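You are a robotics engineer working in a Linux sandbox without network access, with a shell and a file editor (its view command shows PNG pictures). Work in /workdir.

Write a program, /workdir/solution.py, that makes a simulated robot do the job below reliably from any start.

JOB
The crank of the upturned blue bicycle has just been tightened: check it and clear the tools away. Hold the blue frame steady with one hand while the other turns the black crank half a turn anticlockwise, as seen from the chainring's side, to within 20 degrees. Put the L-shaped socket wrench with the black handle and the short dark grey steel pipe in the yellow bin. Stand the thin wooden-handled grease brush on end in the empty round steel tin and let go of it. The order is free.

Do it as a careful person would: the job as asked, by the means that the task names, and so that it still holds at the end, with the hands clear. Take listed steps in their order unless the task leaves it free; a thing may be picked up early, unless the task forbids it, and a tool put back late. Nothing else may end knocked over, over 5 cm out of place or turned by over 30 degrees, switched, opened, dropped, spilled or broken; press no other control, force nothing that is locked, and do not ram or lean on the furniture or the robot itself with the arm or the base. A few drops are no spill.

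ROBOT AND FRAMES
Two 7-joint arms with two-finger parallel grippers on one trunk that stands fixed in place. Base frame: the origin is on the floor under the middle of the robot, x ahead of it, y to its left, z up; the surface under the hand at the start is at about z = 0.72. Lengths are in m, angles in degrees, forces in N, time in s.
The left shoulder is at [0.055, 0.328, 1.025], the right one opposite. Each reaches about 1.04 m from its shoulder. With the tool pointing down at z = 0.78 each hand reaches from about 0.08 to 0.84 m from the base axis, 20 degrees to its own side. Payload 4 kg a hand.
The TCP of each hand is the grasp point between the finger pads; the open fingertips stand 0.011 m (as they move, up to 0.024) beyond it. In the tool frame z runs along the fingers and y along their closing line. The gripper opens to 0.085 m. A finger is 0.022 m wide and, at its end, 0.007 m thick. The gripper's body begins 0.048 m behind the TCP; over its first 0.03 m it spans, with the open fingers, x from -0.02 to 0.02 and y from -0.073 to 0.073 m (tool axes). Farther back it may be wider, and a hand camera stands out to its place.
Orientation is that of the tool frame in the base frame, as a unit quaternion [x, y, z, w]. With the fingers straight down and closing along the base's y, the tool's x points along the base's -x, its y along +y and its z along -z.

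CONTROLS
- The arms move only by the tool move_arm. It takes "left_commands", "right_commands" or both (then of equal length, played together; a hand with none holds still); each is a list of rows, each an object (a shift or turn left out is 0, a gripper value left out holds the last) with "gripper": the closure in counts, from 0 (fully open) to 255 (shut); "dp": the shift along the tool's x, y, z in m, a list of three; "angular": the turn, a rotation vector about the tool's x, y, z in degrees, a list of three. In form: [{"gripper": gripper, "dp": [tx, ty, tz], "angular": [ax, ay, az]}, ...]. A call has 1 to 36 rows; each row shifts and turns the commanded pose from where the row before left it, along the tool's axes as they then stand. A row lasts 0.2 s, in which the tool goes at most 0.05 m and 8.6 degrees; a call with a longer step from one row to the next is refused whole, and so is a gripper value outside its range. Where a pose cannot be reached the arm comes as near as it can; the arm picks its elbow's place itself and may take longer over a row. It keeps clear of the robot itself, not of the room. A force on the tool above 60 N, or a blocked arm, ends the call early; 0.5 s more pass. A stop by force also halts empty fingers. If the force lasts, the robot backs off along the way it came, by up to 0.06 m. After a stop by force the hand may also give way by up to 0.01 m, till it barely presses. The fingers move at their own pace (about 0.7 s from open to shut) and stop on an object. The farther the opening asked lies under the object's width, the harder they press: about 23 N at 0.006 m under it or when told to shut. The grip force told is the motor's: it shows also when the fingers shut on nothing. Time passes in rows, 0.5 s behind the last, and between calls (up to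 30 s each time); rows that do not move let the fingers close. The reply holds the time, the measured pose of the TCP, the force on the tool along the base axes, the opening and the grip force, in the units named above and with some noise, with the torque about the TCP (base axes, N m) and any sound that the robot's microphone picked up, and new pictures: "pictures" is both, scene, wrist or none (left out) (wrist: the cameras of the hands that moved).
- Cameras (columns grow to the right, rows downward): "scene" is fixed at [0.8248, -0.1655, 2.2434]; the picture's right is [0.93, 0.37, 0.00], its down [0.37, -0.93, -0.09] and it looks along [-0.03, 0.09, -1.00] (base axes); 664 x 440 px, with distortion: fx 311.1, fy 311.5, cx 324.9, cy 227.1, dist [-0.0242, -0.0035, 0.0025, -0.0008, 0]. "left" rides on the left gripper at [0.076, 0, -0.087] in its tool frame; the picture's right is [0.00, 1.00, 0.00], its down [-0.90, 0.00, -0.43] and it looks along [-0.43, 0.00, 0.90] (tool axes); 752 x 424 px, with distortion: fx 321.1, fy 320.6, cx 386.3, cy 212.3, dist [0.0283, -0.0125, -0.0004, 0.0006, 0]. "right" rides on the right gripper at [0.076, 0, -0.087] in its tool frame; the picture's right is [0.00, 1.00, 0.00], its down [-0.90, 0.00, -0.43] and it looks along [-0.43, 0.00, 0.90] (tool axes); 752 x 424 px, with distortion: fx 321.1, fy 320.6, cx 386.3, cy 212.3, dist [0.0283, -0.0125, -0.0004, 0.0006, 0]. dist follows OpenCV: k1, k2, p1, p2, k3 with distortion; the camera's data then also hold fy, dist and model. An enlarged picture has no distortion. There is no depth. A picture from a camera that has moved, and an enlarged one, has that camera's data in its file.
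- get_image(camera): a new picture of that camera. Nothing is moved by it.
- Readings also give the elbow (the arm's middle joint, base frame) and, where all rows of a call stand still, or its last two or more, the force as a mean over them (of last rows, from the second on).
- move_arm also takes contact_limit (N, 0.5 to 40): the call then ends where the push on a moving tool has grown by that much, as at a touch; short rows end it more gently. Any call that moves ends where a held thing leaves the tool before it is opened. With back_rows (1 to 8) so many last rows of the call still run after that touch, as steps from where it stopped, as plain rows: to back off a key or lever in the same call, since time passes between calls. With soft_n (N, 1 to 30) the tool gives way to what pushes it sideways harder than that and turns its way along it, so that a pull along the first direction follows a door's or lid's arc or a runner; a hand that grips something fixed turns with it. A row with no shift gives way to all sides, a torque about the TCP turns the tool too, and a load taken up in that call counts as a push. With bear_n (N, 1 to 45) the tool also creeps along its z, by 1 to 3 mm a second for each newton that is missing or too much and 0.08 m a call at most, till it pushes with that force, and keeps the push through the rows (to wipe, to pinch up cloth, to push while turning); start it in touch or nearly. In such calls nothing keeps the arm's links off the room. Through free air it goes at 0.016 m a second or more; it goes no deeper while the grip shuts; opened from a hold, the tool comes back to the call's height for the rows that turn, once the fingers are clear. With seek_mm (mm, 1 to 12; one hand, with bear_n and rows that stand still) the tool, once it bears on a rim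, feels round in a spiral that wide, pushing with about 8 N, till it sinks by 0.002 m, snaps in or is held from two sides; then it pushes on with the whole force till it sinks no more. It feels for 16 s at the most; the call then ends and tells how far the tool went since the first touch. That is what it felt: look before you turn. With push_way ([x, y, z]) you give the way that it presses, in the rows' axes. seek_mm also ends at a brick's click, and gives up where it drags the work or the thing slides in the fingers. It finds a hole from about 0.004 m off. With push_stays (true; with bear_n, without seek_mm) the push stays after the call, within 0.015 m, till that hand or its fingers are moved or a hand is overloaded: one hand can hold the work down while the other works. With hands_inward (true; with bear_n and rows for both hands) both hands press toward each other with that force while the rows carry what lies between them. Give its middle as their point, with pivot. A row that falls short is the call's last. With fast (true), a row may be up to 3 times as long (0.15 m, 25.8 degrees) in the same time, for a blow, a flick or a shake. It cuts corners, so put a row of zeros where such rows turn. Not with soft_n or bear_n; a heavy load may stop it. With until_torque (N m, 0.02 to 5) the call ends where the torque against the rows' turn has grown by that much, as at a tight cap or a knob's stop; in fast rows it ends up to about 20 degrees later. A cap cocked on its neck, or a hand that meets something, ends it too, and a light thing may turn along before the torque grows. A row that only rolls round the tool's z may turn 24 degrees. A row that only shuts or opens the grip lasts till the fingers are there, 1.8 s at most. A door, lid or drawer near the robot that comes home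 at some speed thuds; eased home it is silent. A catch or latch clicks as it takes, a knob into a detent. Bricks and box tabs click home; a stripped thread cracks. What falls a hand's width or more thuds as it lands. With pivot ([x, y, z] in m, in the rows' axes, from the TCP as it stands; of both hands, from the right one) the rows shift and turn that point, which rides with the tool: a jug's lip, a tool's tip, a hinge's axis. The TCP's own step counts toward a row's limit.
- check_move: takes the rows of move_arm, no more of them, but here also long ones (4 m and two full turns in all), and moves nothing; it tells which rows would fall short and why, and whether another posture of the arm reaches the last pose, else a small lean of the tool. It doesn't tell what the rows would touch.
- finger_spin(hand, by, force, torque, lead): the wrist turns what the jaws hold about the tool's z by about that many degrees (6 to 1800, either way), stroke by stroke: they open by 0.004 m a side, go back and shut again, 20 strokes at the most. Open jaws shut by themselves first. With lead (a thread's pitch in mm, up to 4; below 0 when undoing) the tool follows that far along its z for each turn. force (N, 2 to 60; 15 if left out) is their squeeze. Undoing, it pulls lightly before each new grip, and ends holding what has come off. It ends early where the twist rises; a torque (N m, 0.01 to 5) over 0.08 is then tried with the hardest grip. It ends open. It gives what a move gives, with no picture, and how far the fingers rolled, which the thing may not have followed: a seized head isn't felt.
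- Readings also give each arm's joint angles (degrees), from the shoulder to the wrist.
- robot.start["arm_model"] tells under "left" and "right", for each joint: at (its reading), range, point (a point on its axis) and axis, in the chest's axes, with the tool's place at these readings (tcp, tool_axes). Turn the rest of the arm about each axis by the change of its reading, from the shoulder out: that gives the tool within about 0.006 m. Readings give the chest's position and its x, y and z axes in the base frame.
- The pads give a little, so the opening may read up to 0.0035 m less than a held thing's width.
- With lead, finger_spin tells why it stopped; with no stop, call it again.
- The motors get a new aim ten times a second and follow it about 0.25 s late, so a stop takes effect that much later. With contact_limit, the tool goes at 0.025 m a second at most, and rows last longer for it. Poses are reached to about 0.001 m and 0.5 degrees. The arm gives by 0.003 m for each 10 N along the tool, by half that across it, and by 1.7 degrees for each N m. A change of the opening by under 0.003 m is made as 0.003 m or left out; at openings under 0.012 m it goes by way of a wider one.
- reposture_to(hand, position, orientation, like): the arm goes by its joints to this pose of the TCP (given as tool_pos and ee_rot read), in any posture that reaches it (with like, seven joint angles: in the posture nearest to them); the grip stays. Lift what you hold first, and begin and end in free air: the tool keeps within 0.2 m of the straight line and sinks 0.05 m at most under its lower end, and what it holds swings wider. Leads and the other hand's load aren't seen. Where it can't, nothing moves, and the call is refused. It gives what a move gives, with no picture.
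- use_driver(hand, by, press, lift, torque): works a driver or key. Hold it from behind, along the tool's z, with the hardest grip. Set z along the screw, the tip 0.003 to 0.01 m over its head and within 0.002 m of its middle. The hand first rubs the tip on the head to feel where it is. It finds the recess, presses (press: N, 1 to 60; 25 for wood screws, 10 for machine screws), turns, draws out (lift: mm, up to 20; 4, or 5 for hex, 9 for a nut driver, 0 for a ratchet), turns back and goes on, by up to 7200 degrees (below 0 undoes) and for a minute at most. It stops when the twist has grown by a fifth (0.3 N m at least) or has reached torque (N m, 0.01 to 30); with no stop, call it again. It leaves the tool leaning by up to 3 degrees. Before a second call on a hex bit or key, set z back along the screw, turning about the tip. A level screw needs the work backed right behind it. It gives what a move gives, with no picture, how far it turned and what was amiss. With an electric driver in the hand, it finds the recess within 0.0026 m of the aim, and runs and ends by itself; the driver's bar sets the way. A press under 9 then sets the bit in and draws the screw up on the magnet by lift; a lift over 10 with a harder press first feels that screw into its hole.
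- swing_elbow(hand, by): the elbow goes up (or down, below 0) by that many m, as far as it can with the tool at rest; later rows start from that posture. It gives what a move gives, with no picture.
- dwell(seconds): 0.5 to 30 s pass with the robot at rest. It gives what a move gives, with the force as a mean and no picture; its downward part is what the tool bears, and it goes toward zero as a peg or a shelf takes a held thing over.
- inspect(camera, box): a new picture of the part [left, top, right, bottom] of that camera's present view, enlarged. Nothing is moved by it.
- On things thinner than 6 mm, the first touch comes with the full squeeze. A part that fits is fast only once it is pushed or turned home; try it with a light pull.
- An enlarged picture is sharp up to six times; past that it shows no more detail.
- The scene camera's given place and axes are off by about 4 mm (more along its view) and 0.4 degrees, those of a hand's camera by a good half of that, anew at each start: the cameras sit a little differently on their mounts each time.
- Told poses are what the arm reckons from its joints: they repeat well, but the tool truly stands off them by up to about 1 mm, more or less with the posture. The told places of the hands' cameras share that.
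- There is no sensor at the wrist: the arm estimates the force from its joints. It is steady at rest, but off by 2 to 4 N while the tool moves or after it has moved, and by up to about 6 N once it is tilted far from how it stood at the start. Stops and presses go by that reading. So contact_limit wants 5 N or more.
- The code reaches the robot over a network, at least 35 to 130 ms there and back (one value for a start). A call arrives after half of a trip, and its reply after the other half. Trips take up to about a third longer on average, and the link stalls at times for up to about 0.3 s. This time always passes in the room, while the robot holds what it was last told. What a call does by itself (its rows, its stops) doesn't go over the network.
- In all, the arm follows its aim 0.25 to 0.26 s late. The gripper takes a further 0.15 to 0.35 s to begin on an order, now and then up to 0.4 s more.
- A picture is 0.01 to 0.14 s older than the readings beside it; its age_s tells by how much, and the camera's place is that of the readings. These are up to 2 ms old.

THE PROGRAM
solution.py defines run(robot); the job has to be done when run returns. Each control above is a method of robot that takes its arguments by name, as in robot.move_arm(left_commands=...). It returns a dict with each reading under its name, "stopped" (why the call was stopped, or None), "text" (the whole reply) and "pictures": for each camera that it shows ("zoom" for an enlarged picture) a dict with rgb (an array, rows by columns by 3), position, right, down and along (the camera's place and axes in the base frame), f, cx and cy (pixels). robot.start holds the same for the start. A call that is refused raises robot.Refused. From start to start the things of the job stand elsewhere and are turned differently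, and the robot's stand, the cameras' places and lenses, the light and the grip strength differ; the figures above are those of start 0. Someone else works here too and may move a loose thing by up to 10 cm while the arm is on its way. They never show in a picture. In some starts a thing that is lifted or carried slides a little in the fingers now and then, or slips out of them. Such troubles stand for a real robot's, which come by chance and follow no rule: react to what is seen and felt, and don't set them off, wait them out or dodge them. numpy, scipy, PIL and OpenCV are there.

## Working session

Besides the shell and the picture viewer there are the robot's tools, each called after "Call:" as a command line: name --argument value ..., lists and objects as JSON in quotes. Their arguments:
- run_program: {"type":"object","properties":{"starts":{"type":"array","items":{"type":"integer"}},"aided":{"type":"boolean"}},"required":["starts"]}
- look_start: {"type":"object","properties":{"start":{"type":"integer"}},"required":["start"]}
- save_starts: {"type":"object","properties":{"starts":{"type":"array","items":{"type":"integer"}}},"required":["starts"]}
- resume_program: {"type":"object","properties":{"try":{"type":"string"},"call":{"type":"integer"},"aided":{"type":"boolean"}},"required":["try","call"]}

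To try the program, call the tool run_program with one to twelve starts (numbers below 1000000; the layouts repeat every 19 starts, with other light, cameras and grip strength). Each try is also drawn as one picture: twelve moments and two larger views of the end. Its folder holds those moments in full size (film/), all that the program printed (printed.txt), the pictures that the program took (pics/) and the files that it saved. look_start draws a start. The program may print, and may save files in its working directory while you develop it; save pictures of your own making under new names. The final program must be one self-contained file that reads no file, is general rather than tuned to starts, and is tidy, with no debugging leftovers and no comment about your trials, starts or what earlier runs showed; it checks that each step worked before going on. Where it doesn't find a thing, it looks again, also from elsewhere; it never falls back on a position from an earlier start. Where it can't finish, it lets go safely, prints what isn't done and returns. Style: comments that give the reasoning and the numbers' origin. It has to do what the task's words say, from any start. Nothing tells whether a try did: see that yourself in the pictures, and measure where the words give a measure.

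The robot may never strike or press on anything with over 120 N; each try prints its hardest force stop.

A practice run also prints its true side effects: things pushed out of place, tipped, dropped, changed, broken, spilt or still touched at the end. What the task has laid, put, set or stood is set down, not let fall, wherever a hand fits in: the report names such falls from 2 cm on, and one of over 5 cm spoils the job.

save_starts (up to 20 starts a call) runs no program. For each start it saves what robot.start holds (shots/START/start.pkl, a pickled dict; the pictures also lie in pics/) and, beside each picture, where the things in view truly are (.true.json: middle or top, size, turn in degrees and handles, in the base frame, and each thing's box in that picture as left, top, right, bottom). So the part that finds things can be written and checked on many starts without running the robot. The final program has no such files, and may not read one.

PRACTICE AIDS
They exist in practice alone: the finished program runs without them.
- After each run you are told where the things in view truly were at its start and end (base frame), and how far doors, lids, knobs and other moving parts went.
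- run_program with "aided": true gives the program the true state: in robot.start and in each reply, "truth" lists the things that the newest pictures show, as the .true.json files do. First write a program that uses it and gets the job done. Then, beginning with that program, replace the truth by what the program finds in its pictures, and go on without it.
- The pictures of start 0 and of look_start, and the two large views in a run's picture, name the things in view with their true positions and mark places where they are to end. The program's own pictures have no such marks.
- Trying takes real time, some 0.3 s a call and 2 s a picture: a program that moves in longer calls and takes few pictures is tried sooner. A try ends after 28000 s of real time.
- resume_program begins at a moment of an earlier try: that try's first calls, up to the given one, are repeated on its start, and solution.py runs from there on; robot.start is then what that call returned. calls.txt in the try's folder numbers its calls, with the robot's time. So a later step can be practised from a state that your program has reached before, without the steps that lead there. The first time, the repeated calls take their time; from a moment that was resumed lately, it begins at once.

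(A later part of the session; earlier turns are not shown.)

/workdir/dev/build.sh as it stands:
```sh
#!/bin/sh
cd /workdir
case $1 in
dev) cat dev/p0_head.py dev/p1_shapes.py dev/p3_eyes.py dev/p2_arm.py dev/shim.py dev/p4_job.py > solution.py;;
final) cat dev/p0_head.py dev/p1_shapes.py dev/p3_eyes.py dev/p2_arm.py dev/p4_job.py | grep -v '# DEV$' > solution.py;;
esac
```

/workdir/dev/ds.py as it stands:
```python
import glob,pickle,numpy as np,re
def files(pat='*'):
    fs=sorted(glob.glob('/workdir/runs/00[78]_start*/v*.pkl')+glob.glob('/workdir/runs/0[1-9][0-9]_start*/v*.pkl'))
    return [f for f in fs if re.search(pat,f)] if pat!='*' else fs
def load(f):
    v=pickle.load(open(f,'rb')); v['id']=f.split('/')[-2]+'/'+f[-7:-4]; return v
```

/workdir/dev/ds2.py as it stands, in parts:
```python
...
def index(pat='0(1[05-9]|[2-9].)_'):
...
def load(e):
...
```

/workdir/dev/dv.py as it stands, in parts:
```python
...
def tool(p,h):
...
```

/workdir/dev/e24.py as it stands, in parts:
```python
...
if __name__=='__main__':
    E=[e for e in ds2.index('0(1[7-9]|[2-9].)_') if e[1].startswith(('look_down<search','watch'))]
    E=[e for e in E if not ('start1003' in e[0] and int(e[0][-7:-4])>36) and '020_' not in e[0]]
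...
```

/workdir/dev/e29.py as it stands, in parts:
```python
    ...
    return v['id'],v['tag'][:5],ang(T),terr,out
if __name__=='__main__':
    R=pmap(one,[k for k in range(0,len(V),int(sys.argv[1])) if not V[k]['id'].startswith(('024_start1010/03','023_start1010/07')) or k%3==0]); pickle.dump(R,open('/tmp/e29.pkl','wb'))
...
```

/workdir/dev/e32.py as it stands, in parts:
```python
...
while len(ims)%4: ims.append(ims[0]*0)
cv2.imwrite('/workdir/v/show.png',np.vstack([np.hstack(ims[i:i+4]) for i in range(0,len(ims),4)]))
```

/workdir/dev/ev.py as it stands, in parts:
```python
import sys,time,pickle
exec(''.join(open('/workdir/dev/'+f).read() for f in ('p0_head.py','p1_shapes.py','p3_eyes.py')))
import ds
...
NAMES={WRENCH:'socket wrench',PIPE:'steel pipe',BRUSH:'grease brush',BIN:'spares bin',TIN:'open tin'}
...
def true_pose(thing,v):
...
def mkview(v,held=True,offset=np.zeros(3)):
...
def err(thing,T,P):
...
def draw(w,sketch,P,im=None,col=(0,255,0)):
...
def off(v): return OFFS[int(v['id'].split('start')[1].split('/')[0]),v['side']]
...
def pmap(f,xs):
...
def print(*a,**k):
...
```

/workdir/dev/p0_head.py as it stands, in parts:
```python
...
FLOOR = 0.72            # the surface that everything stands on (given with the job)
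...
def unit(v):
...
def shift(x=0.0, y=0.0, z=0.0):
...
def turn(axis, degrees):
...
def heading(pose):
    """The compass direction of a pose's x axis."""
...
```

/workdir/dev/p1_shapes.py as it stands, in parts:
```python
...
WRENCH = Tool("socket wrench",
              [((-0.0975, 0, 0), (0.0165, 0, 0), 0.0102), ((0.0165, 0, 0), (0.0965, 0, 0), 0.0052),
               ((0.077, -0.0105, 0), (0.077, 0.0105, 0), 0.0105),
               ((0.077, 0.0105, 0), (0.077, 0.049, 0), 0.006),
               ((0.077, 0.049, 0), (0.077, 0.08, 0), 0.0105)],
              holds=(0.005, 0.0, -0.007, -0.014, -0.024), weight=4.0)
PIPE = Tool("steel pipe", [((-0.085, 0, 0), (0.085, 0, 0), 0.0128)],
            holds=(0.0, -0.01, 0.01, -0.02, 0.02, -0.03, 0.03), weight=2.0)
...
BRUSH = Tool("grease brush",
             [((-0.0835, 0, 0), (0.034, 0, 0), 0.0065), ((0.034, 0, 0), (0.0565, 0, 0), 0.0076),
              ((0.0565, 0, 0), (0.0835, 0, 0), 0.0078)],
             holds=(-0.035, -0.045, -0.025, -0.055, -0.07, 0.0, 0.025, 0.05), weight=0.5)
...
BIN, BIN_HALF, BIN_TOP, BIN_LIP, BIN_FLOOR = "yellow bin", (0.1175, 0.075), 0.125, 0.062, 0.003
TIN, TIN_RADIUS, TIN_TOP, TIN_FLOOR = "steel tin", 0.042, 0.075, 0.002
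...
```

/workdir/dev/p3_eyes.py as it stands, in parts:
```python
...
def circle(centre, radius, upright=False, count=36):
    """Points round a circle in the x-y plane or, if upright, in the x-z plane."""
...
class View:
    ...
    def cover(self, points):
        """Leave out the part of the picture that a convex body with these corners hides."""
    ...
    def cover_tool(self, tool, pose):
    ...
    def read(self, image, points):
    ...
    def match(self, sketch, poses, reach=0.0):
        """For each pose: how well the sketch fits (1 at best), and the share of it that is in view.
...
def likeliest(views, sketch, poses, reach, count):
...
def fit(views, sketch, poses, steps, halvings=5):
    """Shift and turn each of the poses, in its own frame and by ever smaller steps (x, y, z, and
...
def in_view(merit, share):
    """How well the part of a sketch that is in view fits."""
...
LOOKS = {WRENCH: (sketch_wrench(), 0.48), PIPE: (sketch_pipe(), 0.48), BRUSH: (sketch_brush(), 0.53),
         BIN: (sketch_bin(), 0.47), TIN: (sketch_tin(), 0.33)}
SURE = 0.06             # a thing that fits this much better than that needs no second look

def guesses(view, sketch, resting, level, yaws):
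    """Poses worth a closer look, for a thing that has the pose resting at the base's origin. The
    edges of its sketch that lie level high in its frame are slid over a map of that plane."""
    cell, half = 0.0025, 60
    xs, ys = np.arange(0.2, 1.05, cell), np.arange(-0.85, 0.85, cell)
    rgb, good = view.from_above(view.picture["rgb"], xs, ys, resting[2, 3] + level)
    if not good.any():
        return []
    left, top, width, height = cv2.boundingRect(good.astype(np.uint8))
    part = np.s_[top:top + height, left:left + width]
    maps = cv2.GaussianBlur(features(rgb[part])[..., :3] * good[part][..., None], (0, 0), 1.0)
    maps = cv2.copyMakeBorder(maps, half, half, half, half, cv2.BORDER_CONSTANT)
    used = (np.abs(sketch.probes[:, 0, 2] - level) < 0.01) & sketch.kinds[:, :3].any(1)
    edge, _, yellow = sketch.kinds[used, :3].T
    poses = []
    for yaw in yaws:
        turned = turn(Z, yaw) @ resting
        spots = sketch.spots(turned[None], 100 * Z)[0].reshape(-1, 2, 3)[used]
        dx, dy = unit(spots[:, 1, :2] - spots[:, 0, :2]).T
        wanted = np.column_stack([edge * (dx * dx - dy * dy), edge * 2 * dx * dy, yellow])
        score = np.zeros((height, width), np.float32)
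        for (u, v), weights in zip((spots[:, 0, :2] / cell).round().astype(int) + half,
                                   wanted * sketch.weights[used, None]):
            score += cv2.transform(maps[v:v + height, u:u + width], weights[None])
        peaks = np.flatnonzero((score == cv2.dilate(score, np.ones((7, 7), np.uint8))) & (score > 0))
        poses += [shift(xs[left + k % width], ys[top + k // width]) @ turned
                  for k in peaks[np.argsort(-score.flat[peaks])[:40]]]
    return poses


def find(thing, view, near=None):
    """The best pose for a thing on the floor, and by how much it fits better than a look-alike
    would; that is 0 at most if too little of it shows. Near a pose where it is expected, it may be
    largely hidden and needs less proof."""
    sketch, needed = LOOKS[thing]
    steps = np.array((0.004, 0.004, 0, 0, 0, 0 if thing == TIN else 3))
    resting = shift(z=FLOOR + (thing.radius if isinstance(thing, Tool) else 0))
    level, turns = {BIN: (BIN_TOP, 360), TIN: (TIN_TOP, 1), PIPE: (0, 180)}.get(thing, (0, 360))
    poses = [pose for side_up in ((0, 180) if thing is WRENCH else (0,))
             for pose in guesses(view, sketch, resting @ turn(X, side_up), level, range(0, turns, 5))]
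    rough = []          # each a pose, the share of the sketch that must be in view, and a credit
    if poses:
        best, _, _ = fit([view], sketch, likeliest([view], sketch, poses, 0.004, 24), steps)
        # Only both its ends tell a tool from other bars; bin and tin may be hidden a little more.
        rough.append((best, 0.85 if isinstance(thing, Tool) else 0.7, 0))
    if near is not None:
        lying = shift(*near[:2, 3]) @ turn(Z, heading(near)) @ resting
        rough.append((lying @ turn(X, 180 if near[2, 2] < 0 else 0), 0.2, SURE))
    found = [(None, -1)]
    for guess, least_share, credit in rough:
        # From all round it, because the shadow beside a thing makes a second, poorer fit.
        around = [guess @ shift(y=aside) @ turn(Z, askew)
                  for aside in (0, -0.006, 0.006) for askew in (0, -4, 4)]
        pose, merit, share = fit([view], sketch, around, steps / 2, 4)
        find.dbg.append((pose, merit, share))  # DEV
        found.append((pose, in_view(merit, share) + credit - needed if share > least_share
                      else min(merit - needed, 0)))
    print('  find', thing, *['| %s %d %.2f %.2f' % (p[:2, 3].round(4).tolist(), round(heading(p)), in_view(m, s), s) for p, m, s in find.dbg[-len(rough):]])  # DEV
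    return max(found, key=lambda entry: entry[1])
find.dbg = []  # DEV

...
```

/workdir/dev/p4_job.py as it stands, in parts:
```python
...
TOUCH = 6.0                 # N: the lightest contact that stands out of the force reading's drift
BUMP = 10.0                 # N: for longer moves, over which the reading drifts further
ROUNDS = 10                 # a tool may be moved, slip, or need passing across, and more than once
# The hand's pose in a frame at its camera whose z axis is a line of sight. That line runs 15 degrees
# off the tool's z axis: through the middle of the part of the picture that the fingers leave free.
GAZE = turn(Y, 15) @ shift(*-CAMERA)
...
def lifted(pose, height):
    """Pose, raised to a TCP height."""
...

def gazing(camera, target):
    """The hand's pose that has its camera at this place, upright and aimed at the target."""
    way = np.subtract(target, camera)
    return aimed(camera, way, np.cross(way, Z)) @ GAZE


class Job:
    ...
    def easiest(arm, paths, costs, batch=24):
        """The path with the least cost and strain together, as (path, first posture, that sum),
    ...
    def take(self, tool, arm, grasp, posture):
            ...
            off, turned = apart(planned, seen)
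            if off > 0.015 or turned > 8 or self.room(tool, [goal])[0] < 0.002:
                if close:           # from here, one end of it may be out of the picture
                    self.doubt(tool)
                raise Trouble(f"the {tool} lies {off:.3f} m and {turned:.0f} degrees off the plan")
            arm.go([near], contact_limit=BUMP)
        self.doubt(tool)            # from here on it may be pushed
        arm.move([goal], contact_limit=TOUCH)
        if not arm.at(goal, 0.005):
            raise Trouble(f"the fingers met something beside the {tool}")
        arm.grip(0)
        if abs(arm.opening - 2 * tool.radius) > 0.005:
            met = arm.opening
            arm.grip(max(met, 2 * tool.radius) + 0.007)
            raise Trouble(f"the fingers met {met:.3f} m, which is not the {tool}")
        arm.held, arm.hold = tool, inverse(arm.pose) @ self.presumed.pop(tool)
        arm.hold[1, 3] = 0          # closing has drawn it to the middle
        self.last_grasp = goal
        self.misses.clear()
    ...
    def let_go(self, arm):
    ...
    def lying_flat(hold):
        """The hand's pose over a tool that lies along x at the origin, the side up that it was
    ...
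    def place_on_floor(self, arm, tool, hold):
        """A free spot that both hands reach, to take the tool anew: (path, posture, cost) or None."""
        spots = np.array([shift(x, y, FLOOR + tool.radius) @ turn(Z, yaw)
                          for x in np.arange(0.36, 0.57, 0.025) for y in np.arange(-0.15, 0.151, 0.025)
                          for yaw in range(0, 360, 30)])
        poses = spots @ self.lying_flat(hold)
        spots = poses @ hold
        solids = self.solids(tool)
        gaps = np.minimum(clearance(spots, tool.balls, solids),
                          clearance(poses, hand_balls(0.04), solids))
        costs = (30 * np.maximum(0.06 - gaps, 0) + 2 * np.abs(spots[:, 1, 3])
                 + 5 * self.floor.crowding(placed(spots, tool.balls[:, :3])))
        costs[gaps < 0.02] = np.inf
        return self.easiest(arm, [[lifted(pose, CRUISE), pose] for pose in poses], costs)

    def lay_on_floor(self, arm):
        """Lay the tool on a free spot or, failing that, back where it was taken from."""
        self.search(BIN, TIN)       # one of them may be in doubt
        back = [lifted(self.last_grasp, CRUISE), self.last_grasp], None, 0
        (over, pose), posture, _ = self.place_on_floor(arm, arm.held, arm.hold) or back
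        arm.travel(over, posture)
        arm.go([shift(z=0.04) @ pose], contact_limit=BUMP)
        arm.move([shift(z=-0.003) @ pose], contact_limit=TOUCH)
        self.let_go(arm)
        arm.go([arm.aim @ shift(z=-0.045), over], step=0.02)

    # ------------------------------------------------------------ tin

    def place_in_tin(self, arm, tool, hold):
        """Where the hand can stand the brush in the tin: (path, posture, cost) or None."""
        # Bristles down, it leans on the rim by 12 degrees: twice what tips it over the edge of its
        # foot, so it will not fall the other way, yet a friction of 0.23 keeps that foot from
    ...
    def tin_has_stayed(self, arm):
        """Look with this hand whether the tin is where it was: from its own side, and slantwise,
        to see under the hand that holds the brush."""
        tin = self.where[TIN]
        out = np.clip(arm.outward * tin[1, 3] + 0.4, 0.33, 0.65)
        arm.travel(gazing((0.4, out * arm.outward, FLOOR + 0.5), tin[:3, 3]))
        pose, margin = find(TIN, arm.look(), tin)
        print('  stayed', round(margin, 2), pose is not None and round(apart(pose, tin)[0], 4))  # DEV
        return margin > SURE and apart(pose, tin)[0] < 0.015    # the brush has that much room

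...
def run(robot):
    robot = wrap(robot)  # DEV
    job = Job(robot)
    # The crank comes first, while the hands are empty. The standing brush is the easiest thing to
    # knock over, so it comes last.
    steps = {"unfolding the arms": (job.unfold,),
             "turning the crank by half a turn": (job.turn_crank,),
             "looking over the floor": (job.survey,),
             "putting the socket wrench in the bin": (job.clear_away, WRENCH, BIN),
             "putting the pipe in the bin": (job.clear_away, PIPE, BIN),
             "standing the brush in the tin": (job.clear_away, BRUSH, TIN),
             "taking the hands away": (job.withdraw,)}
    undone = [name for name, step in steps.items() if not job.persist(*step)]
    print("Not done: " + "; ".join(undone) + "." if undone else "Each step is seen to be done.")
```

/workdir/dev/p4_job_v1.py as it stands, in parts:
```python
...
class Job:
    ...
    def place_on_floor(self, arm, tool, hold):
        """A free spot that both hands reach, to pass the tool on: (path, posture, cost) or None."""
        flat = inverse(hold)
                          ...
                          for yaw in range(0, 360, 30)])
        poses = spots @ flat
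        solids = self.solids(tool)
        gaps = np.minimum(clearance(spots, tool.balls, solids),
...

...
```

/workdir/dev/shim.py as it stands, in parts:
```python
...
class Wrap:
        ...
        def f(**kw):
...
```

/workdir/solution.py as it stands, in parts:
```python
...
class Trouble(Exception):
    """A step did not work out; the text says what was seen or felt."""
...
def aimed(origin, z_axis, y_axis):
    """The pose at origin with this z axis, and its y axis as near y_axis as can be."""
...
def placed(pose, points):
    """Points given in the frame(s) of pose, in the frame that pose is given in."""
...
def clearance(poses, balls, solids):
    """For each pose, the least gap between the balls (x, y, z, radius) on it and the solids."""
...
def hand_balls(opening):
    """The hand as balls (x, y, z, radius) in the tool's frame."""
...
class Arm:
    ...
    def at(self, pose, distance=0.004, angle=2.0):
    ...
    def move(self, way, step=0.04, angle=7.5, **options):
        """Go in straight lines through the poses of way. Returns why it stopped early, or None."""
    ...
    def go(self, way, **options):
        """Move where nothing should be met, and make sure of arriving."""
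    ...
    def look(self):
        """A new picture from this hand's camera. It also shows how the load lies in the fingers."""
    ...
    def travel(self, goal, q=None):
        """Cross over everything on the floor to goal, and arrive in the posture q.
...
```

```bash
cd /workdir/dev; cat > e34.py <<'E'
from ev import *
import ds2
src=open('p3_eyes.py').read()
g=src[src.index('def guesses'):src.index('def find(')]
G={}
for nms,cnt in ((7,40),(5,40),(3,60)):
    d=dict(globals()); exec(g.replace('(7, 7)','(%d, %d)'%(nms,nms)).replace('[:40]','[:%d]'%cnt),d); G[nms,cnt]=d['guesses']
TH={'w':WRENCH,'p':PIPE,'b':BRUSH}[sys.argv[1]]; sk=LOOKS[TH][0]
def one(e):
    v=ds2.load(e); T=true_pose(TH,v)
    if not isinstance(T,np.ndarray): return None
    o=v.get('offset'); w=mkview(v,True,o if o is not None and np.any(o) else off(v))
    if w.match(sk,T[None])[1][0]<0.8 or unit(w.eye-T[:3,3])[2]<0.65: return None
    resting=shift(z=FLOOR+TH.radius); out={}
    for key,gs in G.items():
        t0=time.process_time()
        poses=np.array([p for su in ((0,180) if TH is WRENCH else (0,)) for p in gs(w,sk,resting@turn(X,su),0,range(0,180 if TH is PIPE else 360,5))])
        t1=time.process_time()
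        for name,asides in (('1',(0,)),('3',(0,-0.007,0.007))):
            t2=time.process_time()
            ps=np.vstack([poses@shift(y=a) for a in asides])
            er=lambda p:err(TH,T,p)
            L=likeliest([w],sk,ps,0.004,24)
            rank=next((k for k,p in enumerate(L) if abs(er(p)[0])<15 and abs(er(p)[1])<8 and abs(er(p)[2])<6 and p[2,2]>0),99)
            P,m,s=fit([w],sk,L,np.array((0.004,0.004,0,0,0,3))); e_=er(P)
            out[key,name]=(np.hypot(e_[0],e_[1])<14 and abs(e_[2])<6,rank,t1-t0+time.process_time()-t2)
    return v['id'],out
if __name__=='__main__':
    E=[e for e in ds2.index() if e[1].startswith('look_down<search') and NAMES[TH] in e[2]]
    R=[r for r in pmap(one,E) if r]
    print(len(R))
    for key in R[0][1]:
        print(key,'miss',[r[0] for r in R if not r[1][key][0]],'ranks>0:',sorted(r[1][key][1] for r in R if r[1][key][1]),'t',np.mean([r[1][key][2] for r in R]).round(2))
E
time python3 e34.py p | cut -c1-400 | tail -8
```

```text
97
((7, 40), '1') miss ['022_start1003/026', '022_start1003/038', '022_start1003/050', '022_start1003/062', '022_start1003/074', '022_start1003/086', '022_start1003/098', '022_start1003/110', '022_start1003/122', '022_start1003/134', '023_start1003/011', '023_start1003/012', '023_start1003/034', '023_start1003/035', '023_start1003/047', '023_start1003/051', '023_start1003/062', '023_start1003/063', '
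((7, 40), '3') miss ['022_start1003/062', '023_start1003/035', '023_start1003/063', '023_start1003/068', '023_start1003/069'] ranks>0: [1, 1, 1, 1, 1, 2, 2, 3, 4, 4, 5, 5, 8, 9, 13, 14, 16, 18, 22, 99, 99, 99, 99] t 0.58
((5, 40), '1') miss ['022_start1003/026', '022_start1003/038', '022_start1003/050', '022_start1003/062', '022_start1003/074', '022_start1003/086', '022_start1003/098', '022_start1003/110', '022_start1003/122', '022_start1003/134', '023_start1003/011', '023_start1003/012', '023_start1003/034', '023_start1003/035', '023_start1003/047', '023_start1003/051', '023_start1003/062', '023_start1003/063', '
((5, 40), '3') miss ['022_start1003/122', '023_start1003/035', '023_start1003/063', '023_start1003/068', '023_start1003/069'] ranks>0: [1, 1, 1, 2, 2, 2, 3, 3, 4, 4, 5, 6, 9, 11, 14, 18, 18, 22, 99, 99, 99, 99] t 0.58
((3, 60), '1') miss ['022_start1003/026', '022_start1003/038', '022_start1003/050', '022_start1003/062', '022_start1003/074', '022_start1003/086', '022_start1003/098', '022_start1003/110', '022_start1003/122', '022_start1003/134', '023_start1003/012', '023_start1003/034', '023_start1003/035', '023_start1003/047', '023_start1003/051', '023_start1003/062', '023_start1003/063', '023_start1003/068', '
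((3, 60), '3') miss ['022_start1003/062', '022_start1003/086', '022_start1003/122', '023_start1003/035', '023_start1003/063', '023_start1003/068', '023_start1003/069'] ranks>0: [1, 1, 1, 2, 2, 2, 2, 3, 3, 4, 7, 8, 13, 13, 13, 22, 99, 99, 99, 99, 99, 99, 99] t 0.7
real	2m26.101s
user	4m31.145s
sys	0m16.516s
```

```bash
cd /workdir/dev; python3 - <<'E'
import re
s=open('p3_eyes.py').read()
old=s[s.index('def find(thing'):s.index('find.dbg = []')]
new='''def sidesteps(poses):
    """The poses, and those just beside them: a thing's shadow makes a second, poorer fit next to it."""
    return np.vstack([np.array(poses) @ shift(y=aside) for aside in (0, -0.007, 0.007)])


def find(thing, view, near=None):
    """The best pose for a thing on the floor, and by how much it fits better than a look-alike
    would; that is SURE at most if too little of it shows. Near a pose where it is expected, it may
    be largely hidden and needs less proof."""
    sketch, needed = LOOKS[thing]
    steps = np.array((0.004, 0.004, 0, 0, 0, 0 if thing == TIN else 3))
    resting = shift(z=FLOOR + (thing.radius if isinstance(thing, Tool) else 0))
    level, turns = {BIN: (BIN_TOP, 360), TIN: (TIN_TOP, 1), PIPE: (0, 180)}.get(thing, (0, 360))
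    poses = [pose for side_up in ((0, 180) if thing is WRENCH else (0,))
             for pose in guesses(view, sketch, resting @ turn(X, side_up), level, range(0, turns, 5))]
    rough = []          # each a pose, the share of the sketch that must be in view, and a credit
    if poses:
        best, _, _ = fit([view], sketch, likeliest([view], sketch, sidesteps(poses), 0.004, 24), steps)
        # Only both its ends tell a tool from other bars; bin and tin may be hidden a little more.
        rough.append((best, 0.85 if isinstance(thing, Tool) else 0.7, 0))
    if near is not None:
        lying = shift(*near[:2, 3]) @ turn(Z, heading(near)) @ resting
        rough.append((lying @ turn(X, 180 if near[2, 2] < 0 else 0), 0.2, SURE))
    found = [(None, -1)]
    for guess, least_share, credit in rough:
        around = sidesteps([guess @ turn(Z, askew) for askew in (0, -4, 4)])
        pose, merit, share = fit([view], sketch, around, steps / 2, 4)
        find.dbg.append((pose, merit, share))  # DEV
        found.append((pose, in_view(merit, share) + credit - needed if share > least_share
                      else min(merit - needed, SURE)))
    print('  find', thing, *['| %s %d %.2f %.2f' % (p[:2, 3].round(4).tolist(), round(heading(p)), in_view(m, s), s) for p, m, s in find.dbg[-len(rough):]])  # DEV
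    return max(found, key=lambda entry: entry[1])
'''
open('p3_eyes.py','w').write(s.replace(old,new))
E
cat e24.py
```

```text
from ev import *
import ds2
print_=print
find.__globals__['print']=lambda *a:None
def one(e):
    v=ds2.load(e); out=[]
    o=v.get('offset'); o=o if o is not None and np.any(o) else np.zeros(3)
    for TH in (WRENCH,PIPE,BRUSH,TIN):
        if NAMES[TH] not in e[2]: continue
        T=true_pose(TH,v)
        if not isinstance(T,np.ndarray): continue
        w=mkview(v,True,o); sk=LOOKS[TH][0]; tm=None
        if w.match(sk,T[None])[1][0]>0.5 and unit(w.eye-T[:3,3])[2]>0.6:
            P,m,s=fit([w],sk,[T@shift(y=a) for a in (0,-.004,.004)],np.array((0.002,0.002,0,0,0,0 if TH==TIN else 1.5)),4)
            tm=(float(m),float(s),float(np.linalg.norm(w.eye-T[:3,3])))
        if TH==TIN: w.cover(placed(T,np.vstack([circle(0*Z,0.046),circle(TIN_TOP*Z,0.046)])))
        else: w.cover_tool(TH,T)
        find.dbg=[]; find(TH,w,None); fm=None
        if find.dbg:
            P,m,s=find.dbg[0]; fm=(float(m),float(s),float(np.linalg.norm(w.eye-P[:3,3])),P[:2,3].round(2).tolist())
        out.append((v['id'],v['tag'],str(TH),tm,fm))
    return out
if __name__=='__main__':
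    E=[e for e in ds2.index('0(1[7-9]|[2-9].)_') if e[1].startswith(('look_down<search','watch'))]
    E=[e for e in E if not ('start1003' in e[0] and int(e[0][-7:-4])>36) and '020_' not in e[0]]
    print_(len(E),flush=True)
    R=sum(pmap(one,E),[]); pickle.dump(R,open('/tmp/e24.pkl','wb'))
```

```bash
cd /workdir/dev; sed -e 's/for TH in (WRENCH,PIPE,BRUSH,TIN)/for TH in (WRENCH,PIPE,BRUSH,TIN,BIN)/' -e 's/        else: w.cover_tool(TH,T)/        elif TH==BIN: w.cover(placed(T,np.array(list(itertools.product((-.12,.12),(-.078,.078),(0,.127))))))\n        else: w.cover_tool(TH,T)/' -e "s/('look_down<search','watch')/('look_down<search',)/" -e 's#/tmp/e24.pkl#/tmp/e35.pkl#' e24.py > e35.py; (time python3 e35.py) > /tmp/e35.out 2>&1 &
sleep 20; cat /tmp/e35.out; cat /workdir/dev/e31.py
```

```text
396
from ev import *
exec(open('p2_arm.py').read()); exec(open('p4_job.py').read())
st=pickle.load(open('/workdir/shots/0/start.pkl','rb'))
import types
for side,o in (('left',1),('right',-1)):
    arm=types.SimpleNamespace(chain=Chain(st,side),held=None,outward=o)
    for x in (0.25,0.42,0.62):
        s=''
        for y in (0.05,-0.1,-0.25,-0.35,-0.5):
            out=np.clip(o*y+0.4,0.33,0.65)
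            sight=gazing((0.4,out*o,FLOOR+0.5),(x,y,FLOOR))@inverse(GAZE)
            rolls=range(-180,180,45)
            q,st_=arm.chain.postures([[sight@turn(Z,r)@GAZE] for r in rolls])
            k=(st_+np.abs(rolls)/180).argmin()
            s+=' | y%.2f r0 %.1f best %d %.1f'%(y,st_[4],rolls[k],st_[k])
        print(side,x,s)
```

```bash
cd /workdir/dev; python3 - <<'E'
s=open('p4_job.py').read()
def rep(a,b):
    global s
    assert s.count(a)==1,a
    s=s.replace(a,b)
rep('''ROUNDS = 10                 # a tool may be moved, slip, or need passing across, and more than once
''','''ROUNDS = 25                 # enough for a tool that needs passing across and slips every other time
''')
rep('''def gazing(camera, target):
    """The hand's pose that has its camera at this place, upright and aimed at the target."""
    way = np.subtract(target, camera)
    return aimed(camera, way, np.cross(way, Z)) @ GAZE
''','''def gazing(camera, target, roll=0):
    """The hand's pose that has its camera at this place, aimed at the target and rolled this far
    from upright."""
    way = np.subtract(target, camera)
    return aimed(camera, way, np.cross(way, Z)) @ turn(Z, roll) @ GAZE
''')
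rep('''        if not arm.at(goal, 0.005):
            raise Trouble(f"the fingers met something beside the {tool}")
''','''        # A finger may come down on something flat, as long as it reaches under the tool's widest part.
        if not arm.at(goal, max(tool.radius - 0.005, 0.005)):
            raise Trouble(f"the fingers met something beside the {tool}")
''')
rep('''        spots = np.array([shift(x, y, FLOOR + tool.radius) @ turn(Z, yaw)
''','''        hand, flat = hand_balls(0.04), self.lying_flat(hold)
        if (placed(flat, hand[:, :3])[:, 2] - hand[:, 3]).min() < -tool.radius - 0.01:
            return None             # it has swung so far that the hand would meet the floor first
        spots = np.array([shift(x, y, FLOOR + tool.radius) @ turn(Z, yaw)
''')
rep('''        poses = spots @ self.lying_flat(hold)
''','''        poses = spots @ flat
''')
rep('''        gaps = np.minimum(clearance(spots, tool.balls, solids),
                          clearance(poses, hand_balls(0.04), solids))
''','''        gaps = np.minimum(clearance(spots, tool.balls, solids), clearance(poses, hand, solids))
''')
rep('''        arm.travel(over, posture)
        arm.go([shift(z=0.04) @ pose], contact_limit=BUMP)
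        arm.move([shift(z=-0.003) @ pose], contact_limit=TOUCH)
        self.let_go(arm)
        arm.go([arm.aim @ shift(z=-0.045), over], step=0.02)
''','''        arm.travel(over, posture)
        self.set_down(arm, pose)

    def set_down(self, arm, pose):
        """Lower the hand toward pose until the tool touches, let go and come back up."""
        over = arm.aim
        if not arm.move([shift(z=0.04) @ pose], contact_limit=BUMP):
            arm.move([shift(z=-0.003) @ pose], contact_limit=TOUCH)
        self.let_go(arm)
        arm.go([arm.aim @ shift(z=-0.045), over], step=0.02)
''')
rep('''        arm.travel(gazing((0.4, out * arm.outward, FLOOR + 0.5), tin[:3, 3]))
        pose, margin = find(TIN, arm.look(), tin)
''','''        rolls = np.arange(-180, 180, 45)
        choice = self.easiest(arm, [[gazing((0.4, out * arm.outward, FLOOR + 0.5), tin[:3, 3], roll)]
                                    for roll in rolls], np.abs(rolls) / 180)
        with contextlib.suppress(Trouble):      # then it looks from where it has got to
            if choice:
                arm.travel(choice[0][0], choice[1])
        pose, margin = find(TIN, arm.look(), tin)
''')
rep('''    print("Not done: "''','''    if arm := job.holder:           # a tool that could not be taken anywhere is set down on the spot
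        with contextlib.suppress(Trouble):
            job.set_down(arm, lifted(arm.aim, FLOOR))
    print("Not done: "''')
open('p4_job.py','w').write(s)
E
sh build.sh dev; python3 -c "import ast;ast.parse(open('/workdir/solution.py').read())"; cat /tmp/e35.out
```

```text
396
```

```bash
sleep 560; cat /tmp/e35.out
```

```text
396
```

```bash
for i in $(seq 55); do grep -q real /tmp/e35.out && break; sleep 10; done; cat /tmp/e35.out; cd /workdir/dev; cat > e36.py <<'E'
import pickle,numpy as np
R=pickle.load(open('/tmp/e35.pkl','rb'))
for th,whole in (('socket wrench',.85),('steel pipe',.85),('grease brush',.85),('steel tin',.7),('yellow bin',.7)):
    F=[(r[4],r[0]) for r in R if r[2]==th and r[4]]
    iv=lambda m,s:(m-0.3*(1-s))/s
    print(th,len(F))
    print('  whole',[(round(iv(f[0],f[1]),2),i[2:],f[3]) for f,i in sorted([x for x in F if x[0][1]>whole],key=lambda x:-iv(*x[0][:2]))[:4]])
    print('  part',[(round(f[0],2),round(f[1],2),i[2:],f[3]) for f,i in sorted([x for x in F if x[0][1]<=whole],key=lambda x:-x[0][0])[:4]])
    T=[iv(*r[3][:2]) for r in R if r[2]==th and r[3] and r[3][1]>whole]
    print('  true',len(T),np.percentile(T,[0,5,25,50]).round(2))
E
python3 e36.py | cut -c1-300
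```

```text
396

real	13m22.452s
user	23m49.783s
sys	0m49.039s
socket wrench 232
  whole [(0.45, '8_start17/009', [0.72, -0.47]), (0.45, '8_start18/009', [0.72, -0.47]), (0.45, '1_start81/009', [0.72, -0.46]), (0.44, '3_start1010/009', [0.71, -0.51])]
  part [(0.44, 0.84, '3_start1008/009', [0.72, -0.46]), (0.43, 0.54, '2_start1005/009', [0.39, -0.2]), (0.42, 0.72, '2_start1002/009', [0.64, 0.1]), (0.42, 0.64, '8_start14/009', [0.68, -0.43])]
  true 61 [0.42 0.48 0.64 0.7 ]
steel pipe 311
  whole [(0.44, '2_start1003/032', [0.42, 0.37]), (0.44, '3_start1009/007', [0.2, 0.36]), (0.42, '9_start38/010', [0.61, -0.26]), (0.42, '5_start1009/001', [0.2, 0.36])]
  part [(0.48, 0.33, '5_start1009/032', [0.21, 0.59]), (0.46, 0.48, '7_start5/009', [0.48, 0.31]), (0.46, 0.6, '1_start88/031', [0.37, 0.52]), (0.46, 0.56, '7_start8/010', [0.8, -0.21])]
  true 56 [0.44 0.47 0.63 0.66]
grease brush 343
  whole [(0.77, '2_start1000/024', [0.33, -0.08]), (0.75, '8_start17/027', [0.4, -0.04]), (0.73, '7_start9/023', [0.53, -0.11]), (0.71, '2_start1002/025', [0.3, -0.29])]
  part [(0.59, 0.77, '9_start54/026', [0.37, -0.18]), (0.55, 0.46, '1_start88/021', [0.42, 0.1]), (0.5, 0.81, '9_start54/008', [0.62, -0.33]), (0.5, 0.73, '5_start1003/008', [0.62, -0.28])]
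  true 217 [-0.    0.61  0.68  0.71]
steel tin 396
  whole [(0.33, '3_start1008/018', [0.83, -0.29]), (0.3, '7_start10/009', [0.69, -0.56]), (0.3, '2_start1002/017', [0.82, -0.29]), (0.29, '2_start1004/009', [0.7, -0.56])]
  part [(0.43, 0.23, '1_start81/007', [0.43, -0.27]), (0.42, 0.62, '1_start67/044', [0.43, -0.38]), (0.4, 0.63, '9_start41/008', [0.42, -0.3]), (0.38, 0.64, '4_start1010/002', [0.42, -0.29])]
  true 161 [0.41 0.45 0.5  0.52]
yellow bin 396
  whole []
  part [(0.48, 0.57, '1_start88/045', [0.4, 0.18]), (0.47, 0.6, '1_start88/033', [0.4, 0.18]), (0.44, 0.31, '1_start88/031', [0.4, 0.18]), (0.42, 0.38, '1_start88/038', [0.39, 0.18])]
  true 203 [0.03 0.54 0.67 0.72]
```

```bash
cd /workdir/dev; cat > e37.py <<'E'
from ev import *
import ds2
I={e[0].split('/')[-2]+'/'+e[0][-7:-4]:e for e in ds2.index()}
ims=[]
for i,TH in (('021_start81/007',TIN),('021_start67/044',TIN),('019_start41/008',TIN),('024_start1010/002',TIN),('021_start88/045',BIN),('019_start54/026',BRUSH)):
    v=ds2.load(I[i]); T=true_pose(TH,v); o=v.get('offset'); w=mkview(v,True,o if o is not None else np.zeros(3))
    if TH==TIN: w.cover(placed(T,np.vstack([circle(0*Z,0.046),circle(TIN_TOP*Z,0.046)])))
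    elif TH==BIN: w.cover(placed(T,np.array(list(itertools.product((-.12,.12),(-.078,.078),(0,.127))))))
    else: w.cover_tool(TH,T)
    find.dbg=[]; find(TH,w); P=find.dbg[0][0]; print(i,T[:2,3].round(2),P[:2,3].round(2))
    ims.append(draw(w,LOOKS[TH][0],P)[...,::-1])
cv2.imwrite('/workdir/v/show.png',np.vstack([np.hstack(ims[i:i+2]) for i in range(0,len(ims),2)]))
E
python3 e37.py | tail
```

```text
021_start81/007 [ 0.43 -0.34] [ 0.43 -0.27]
021_start67/044 [ 0.44 -0.42] [ 0.43 -0.38]
019_start41/008 [ 0.43 -0.35] [ 0.42 -0.3 ]
024_start1010/002 [ 0.43 -0.35] [ 0.42 -0.29]
021_start88/045 [0.44 0.16] [0.4  0.18]
019_start54/026 [ 0.32 -0.14] [ 0.37 -0.18]
```

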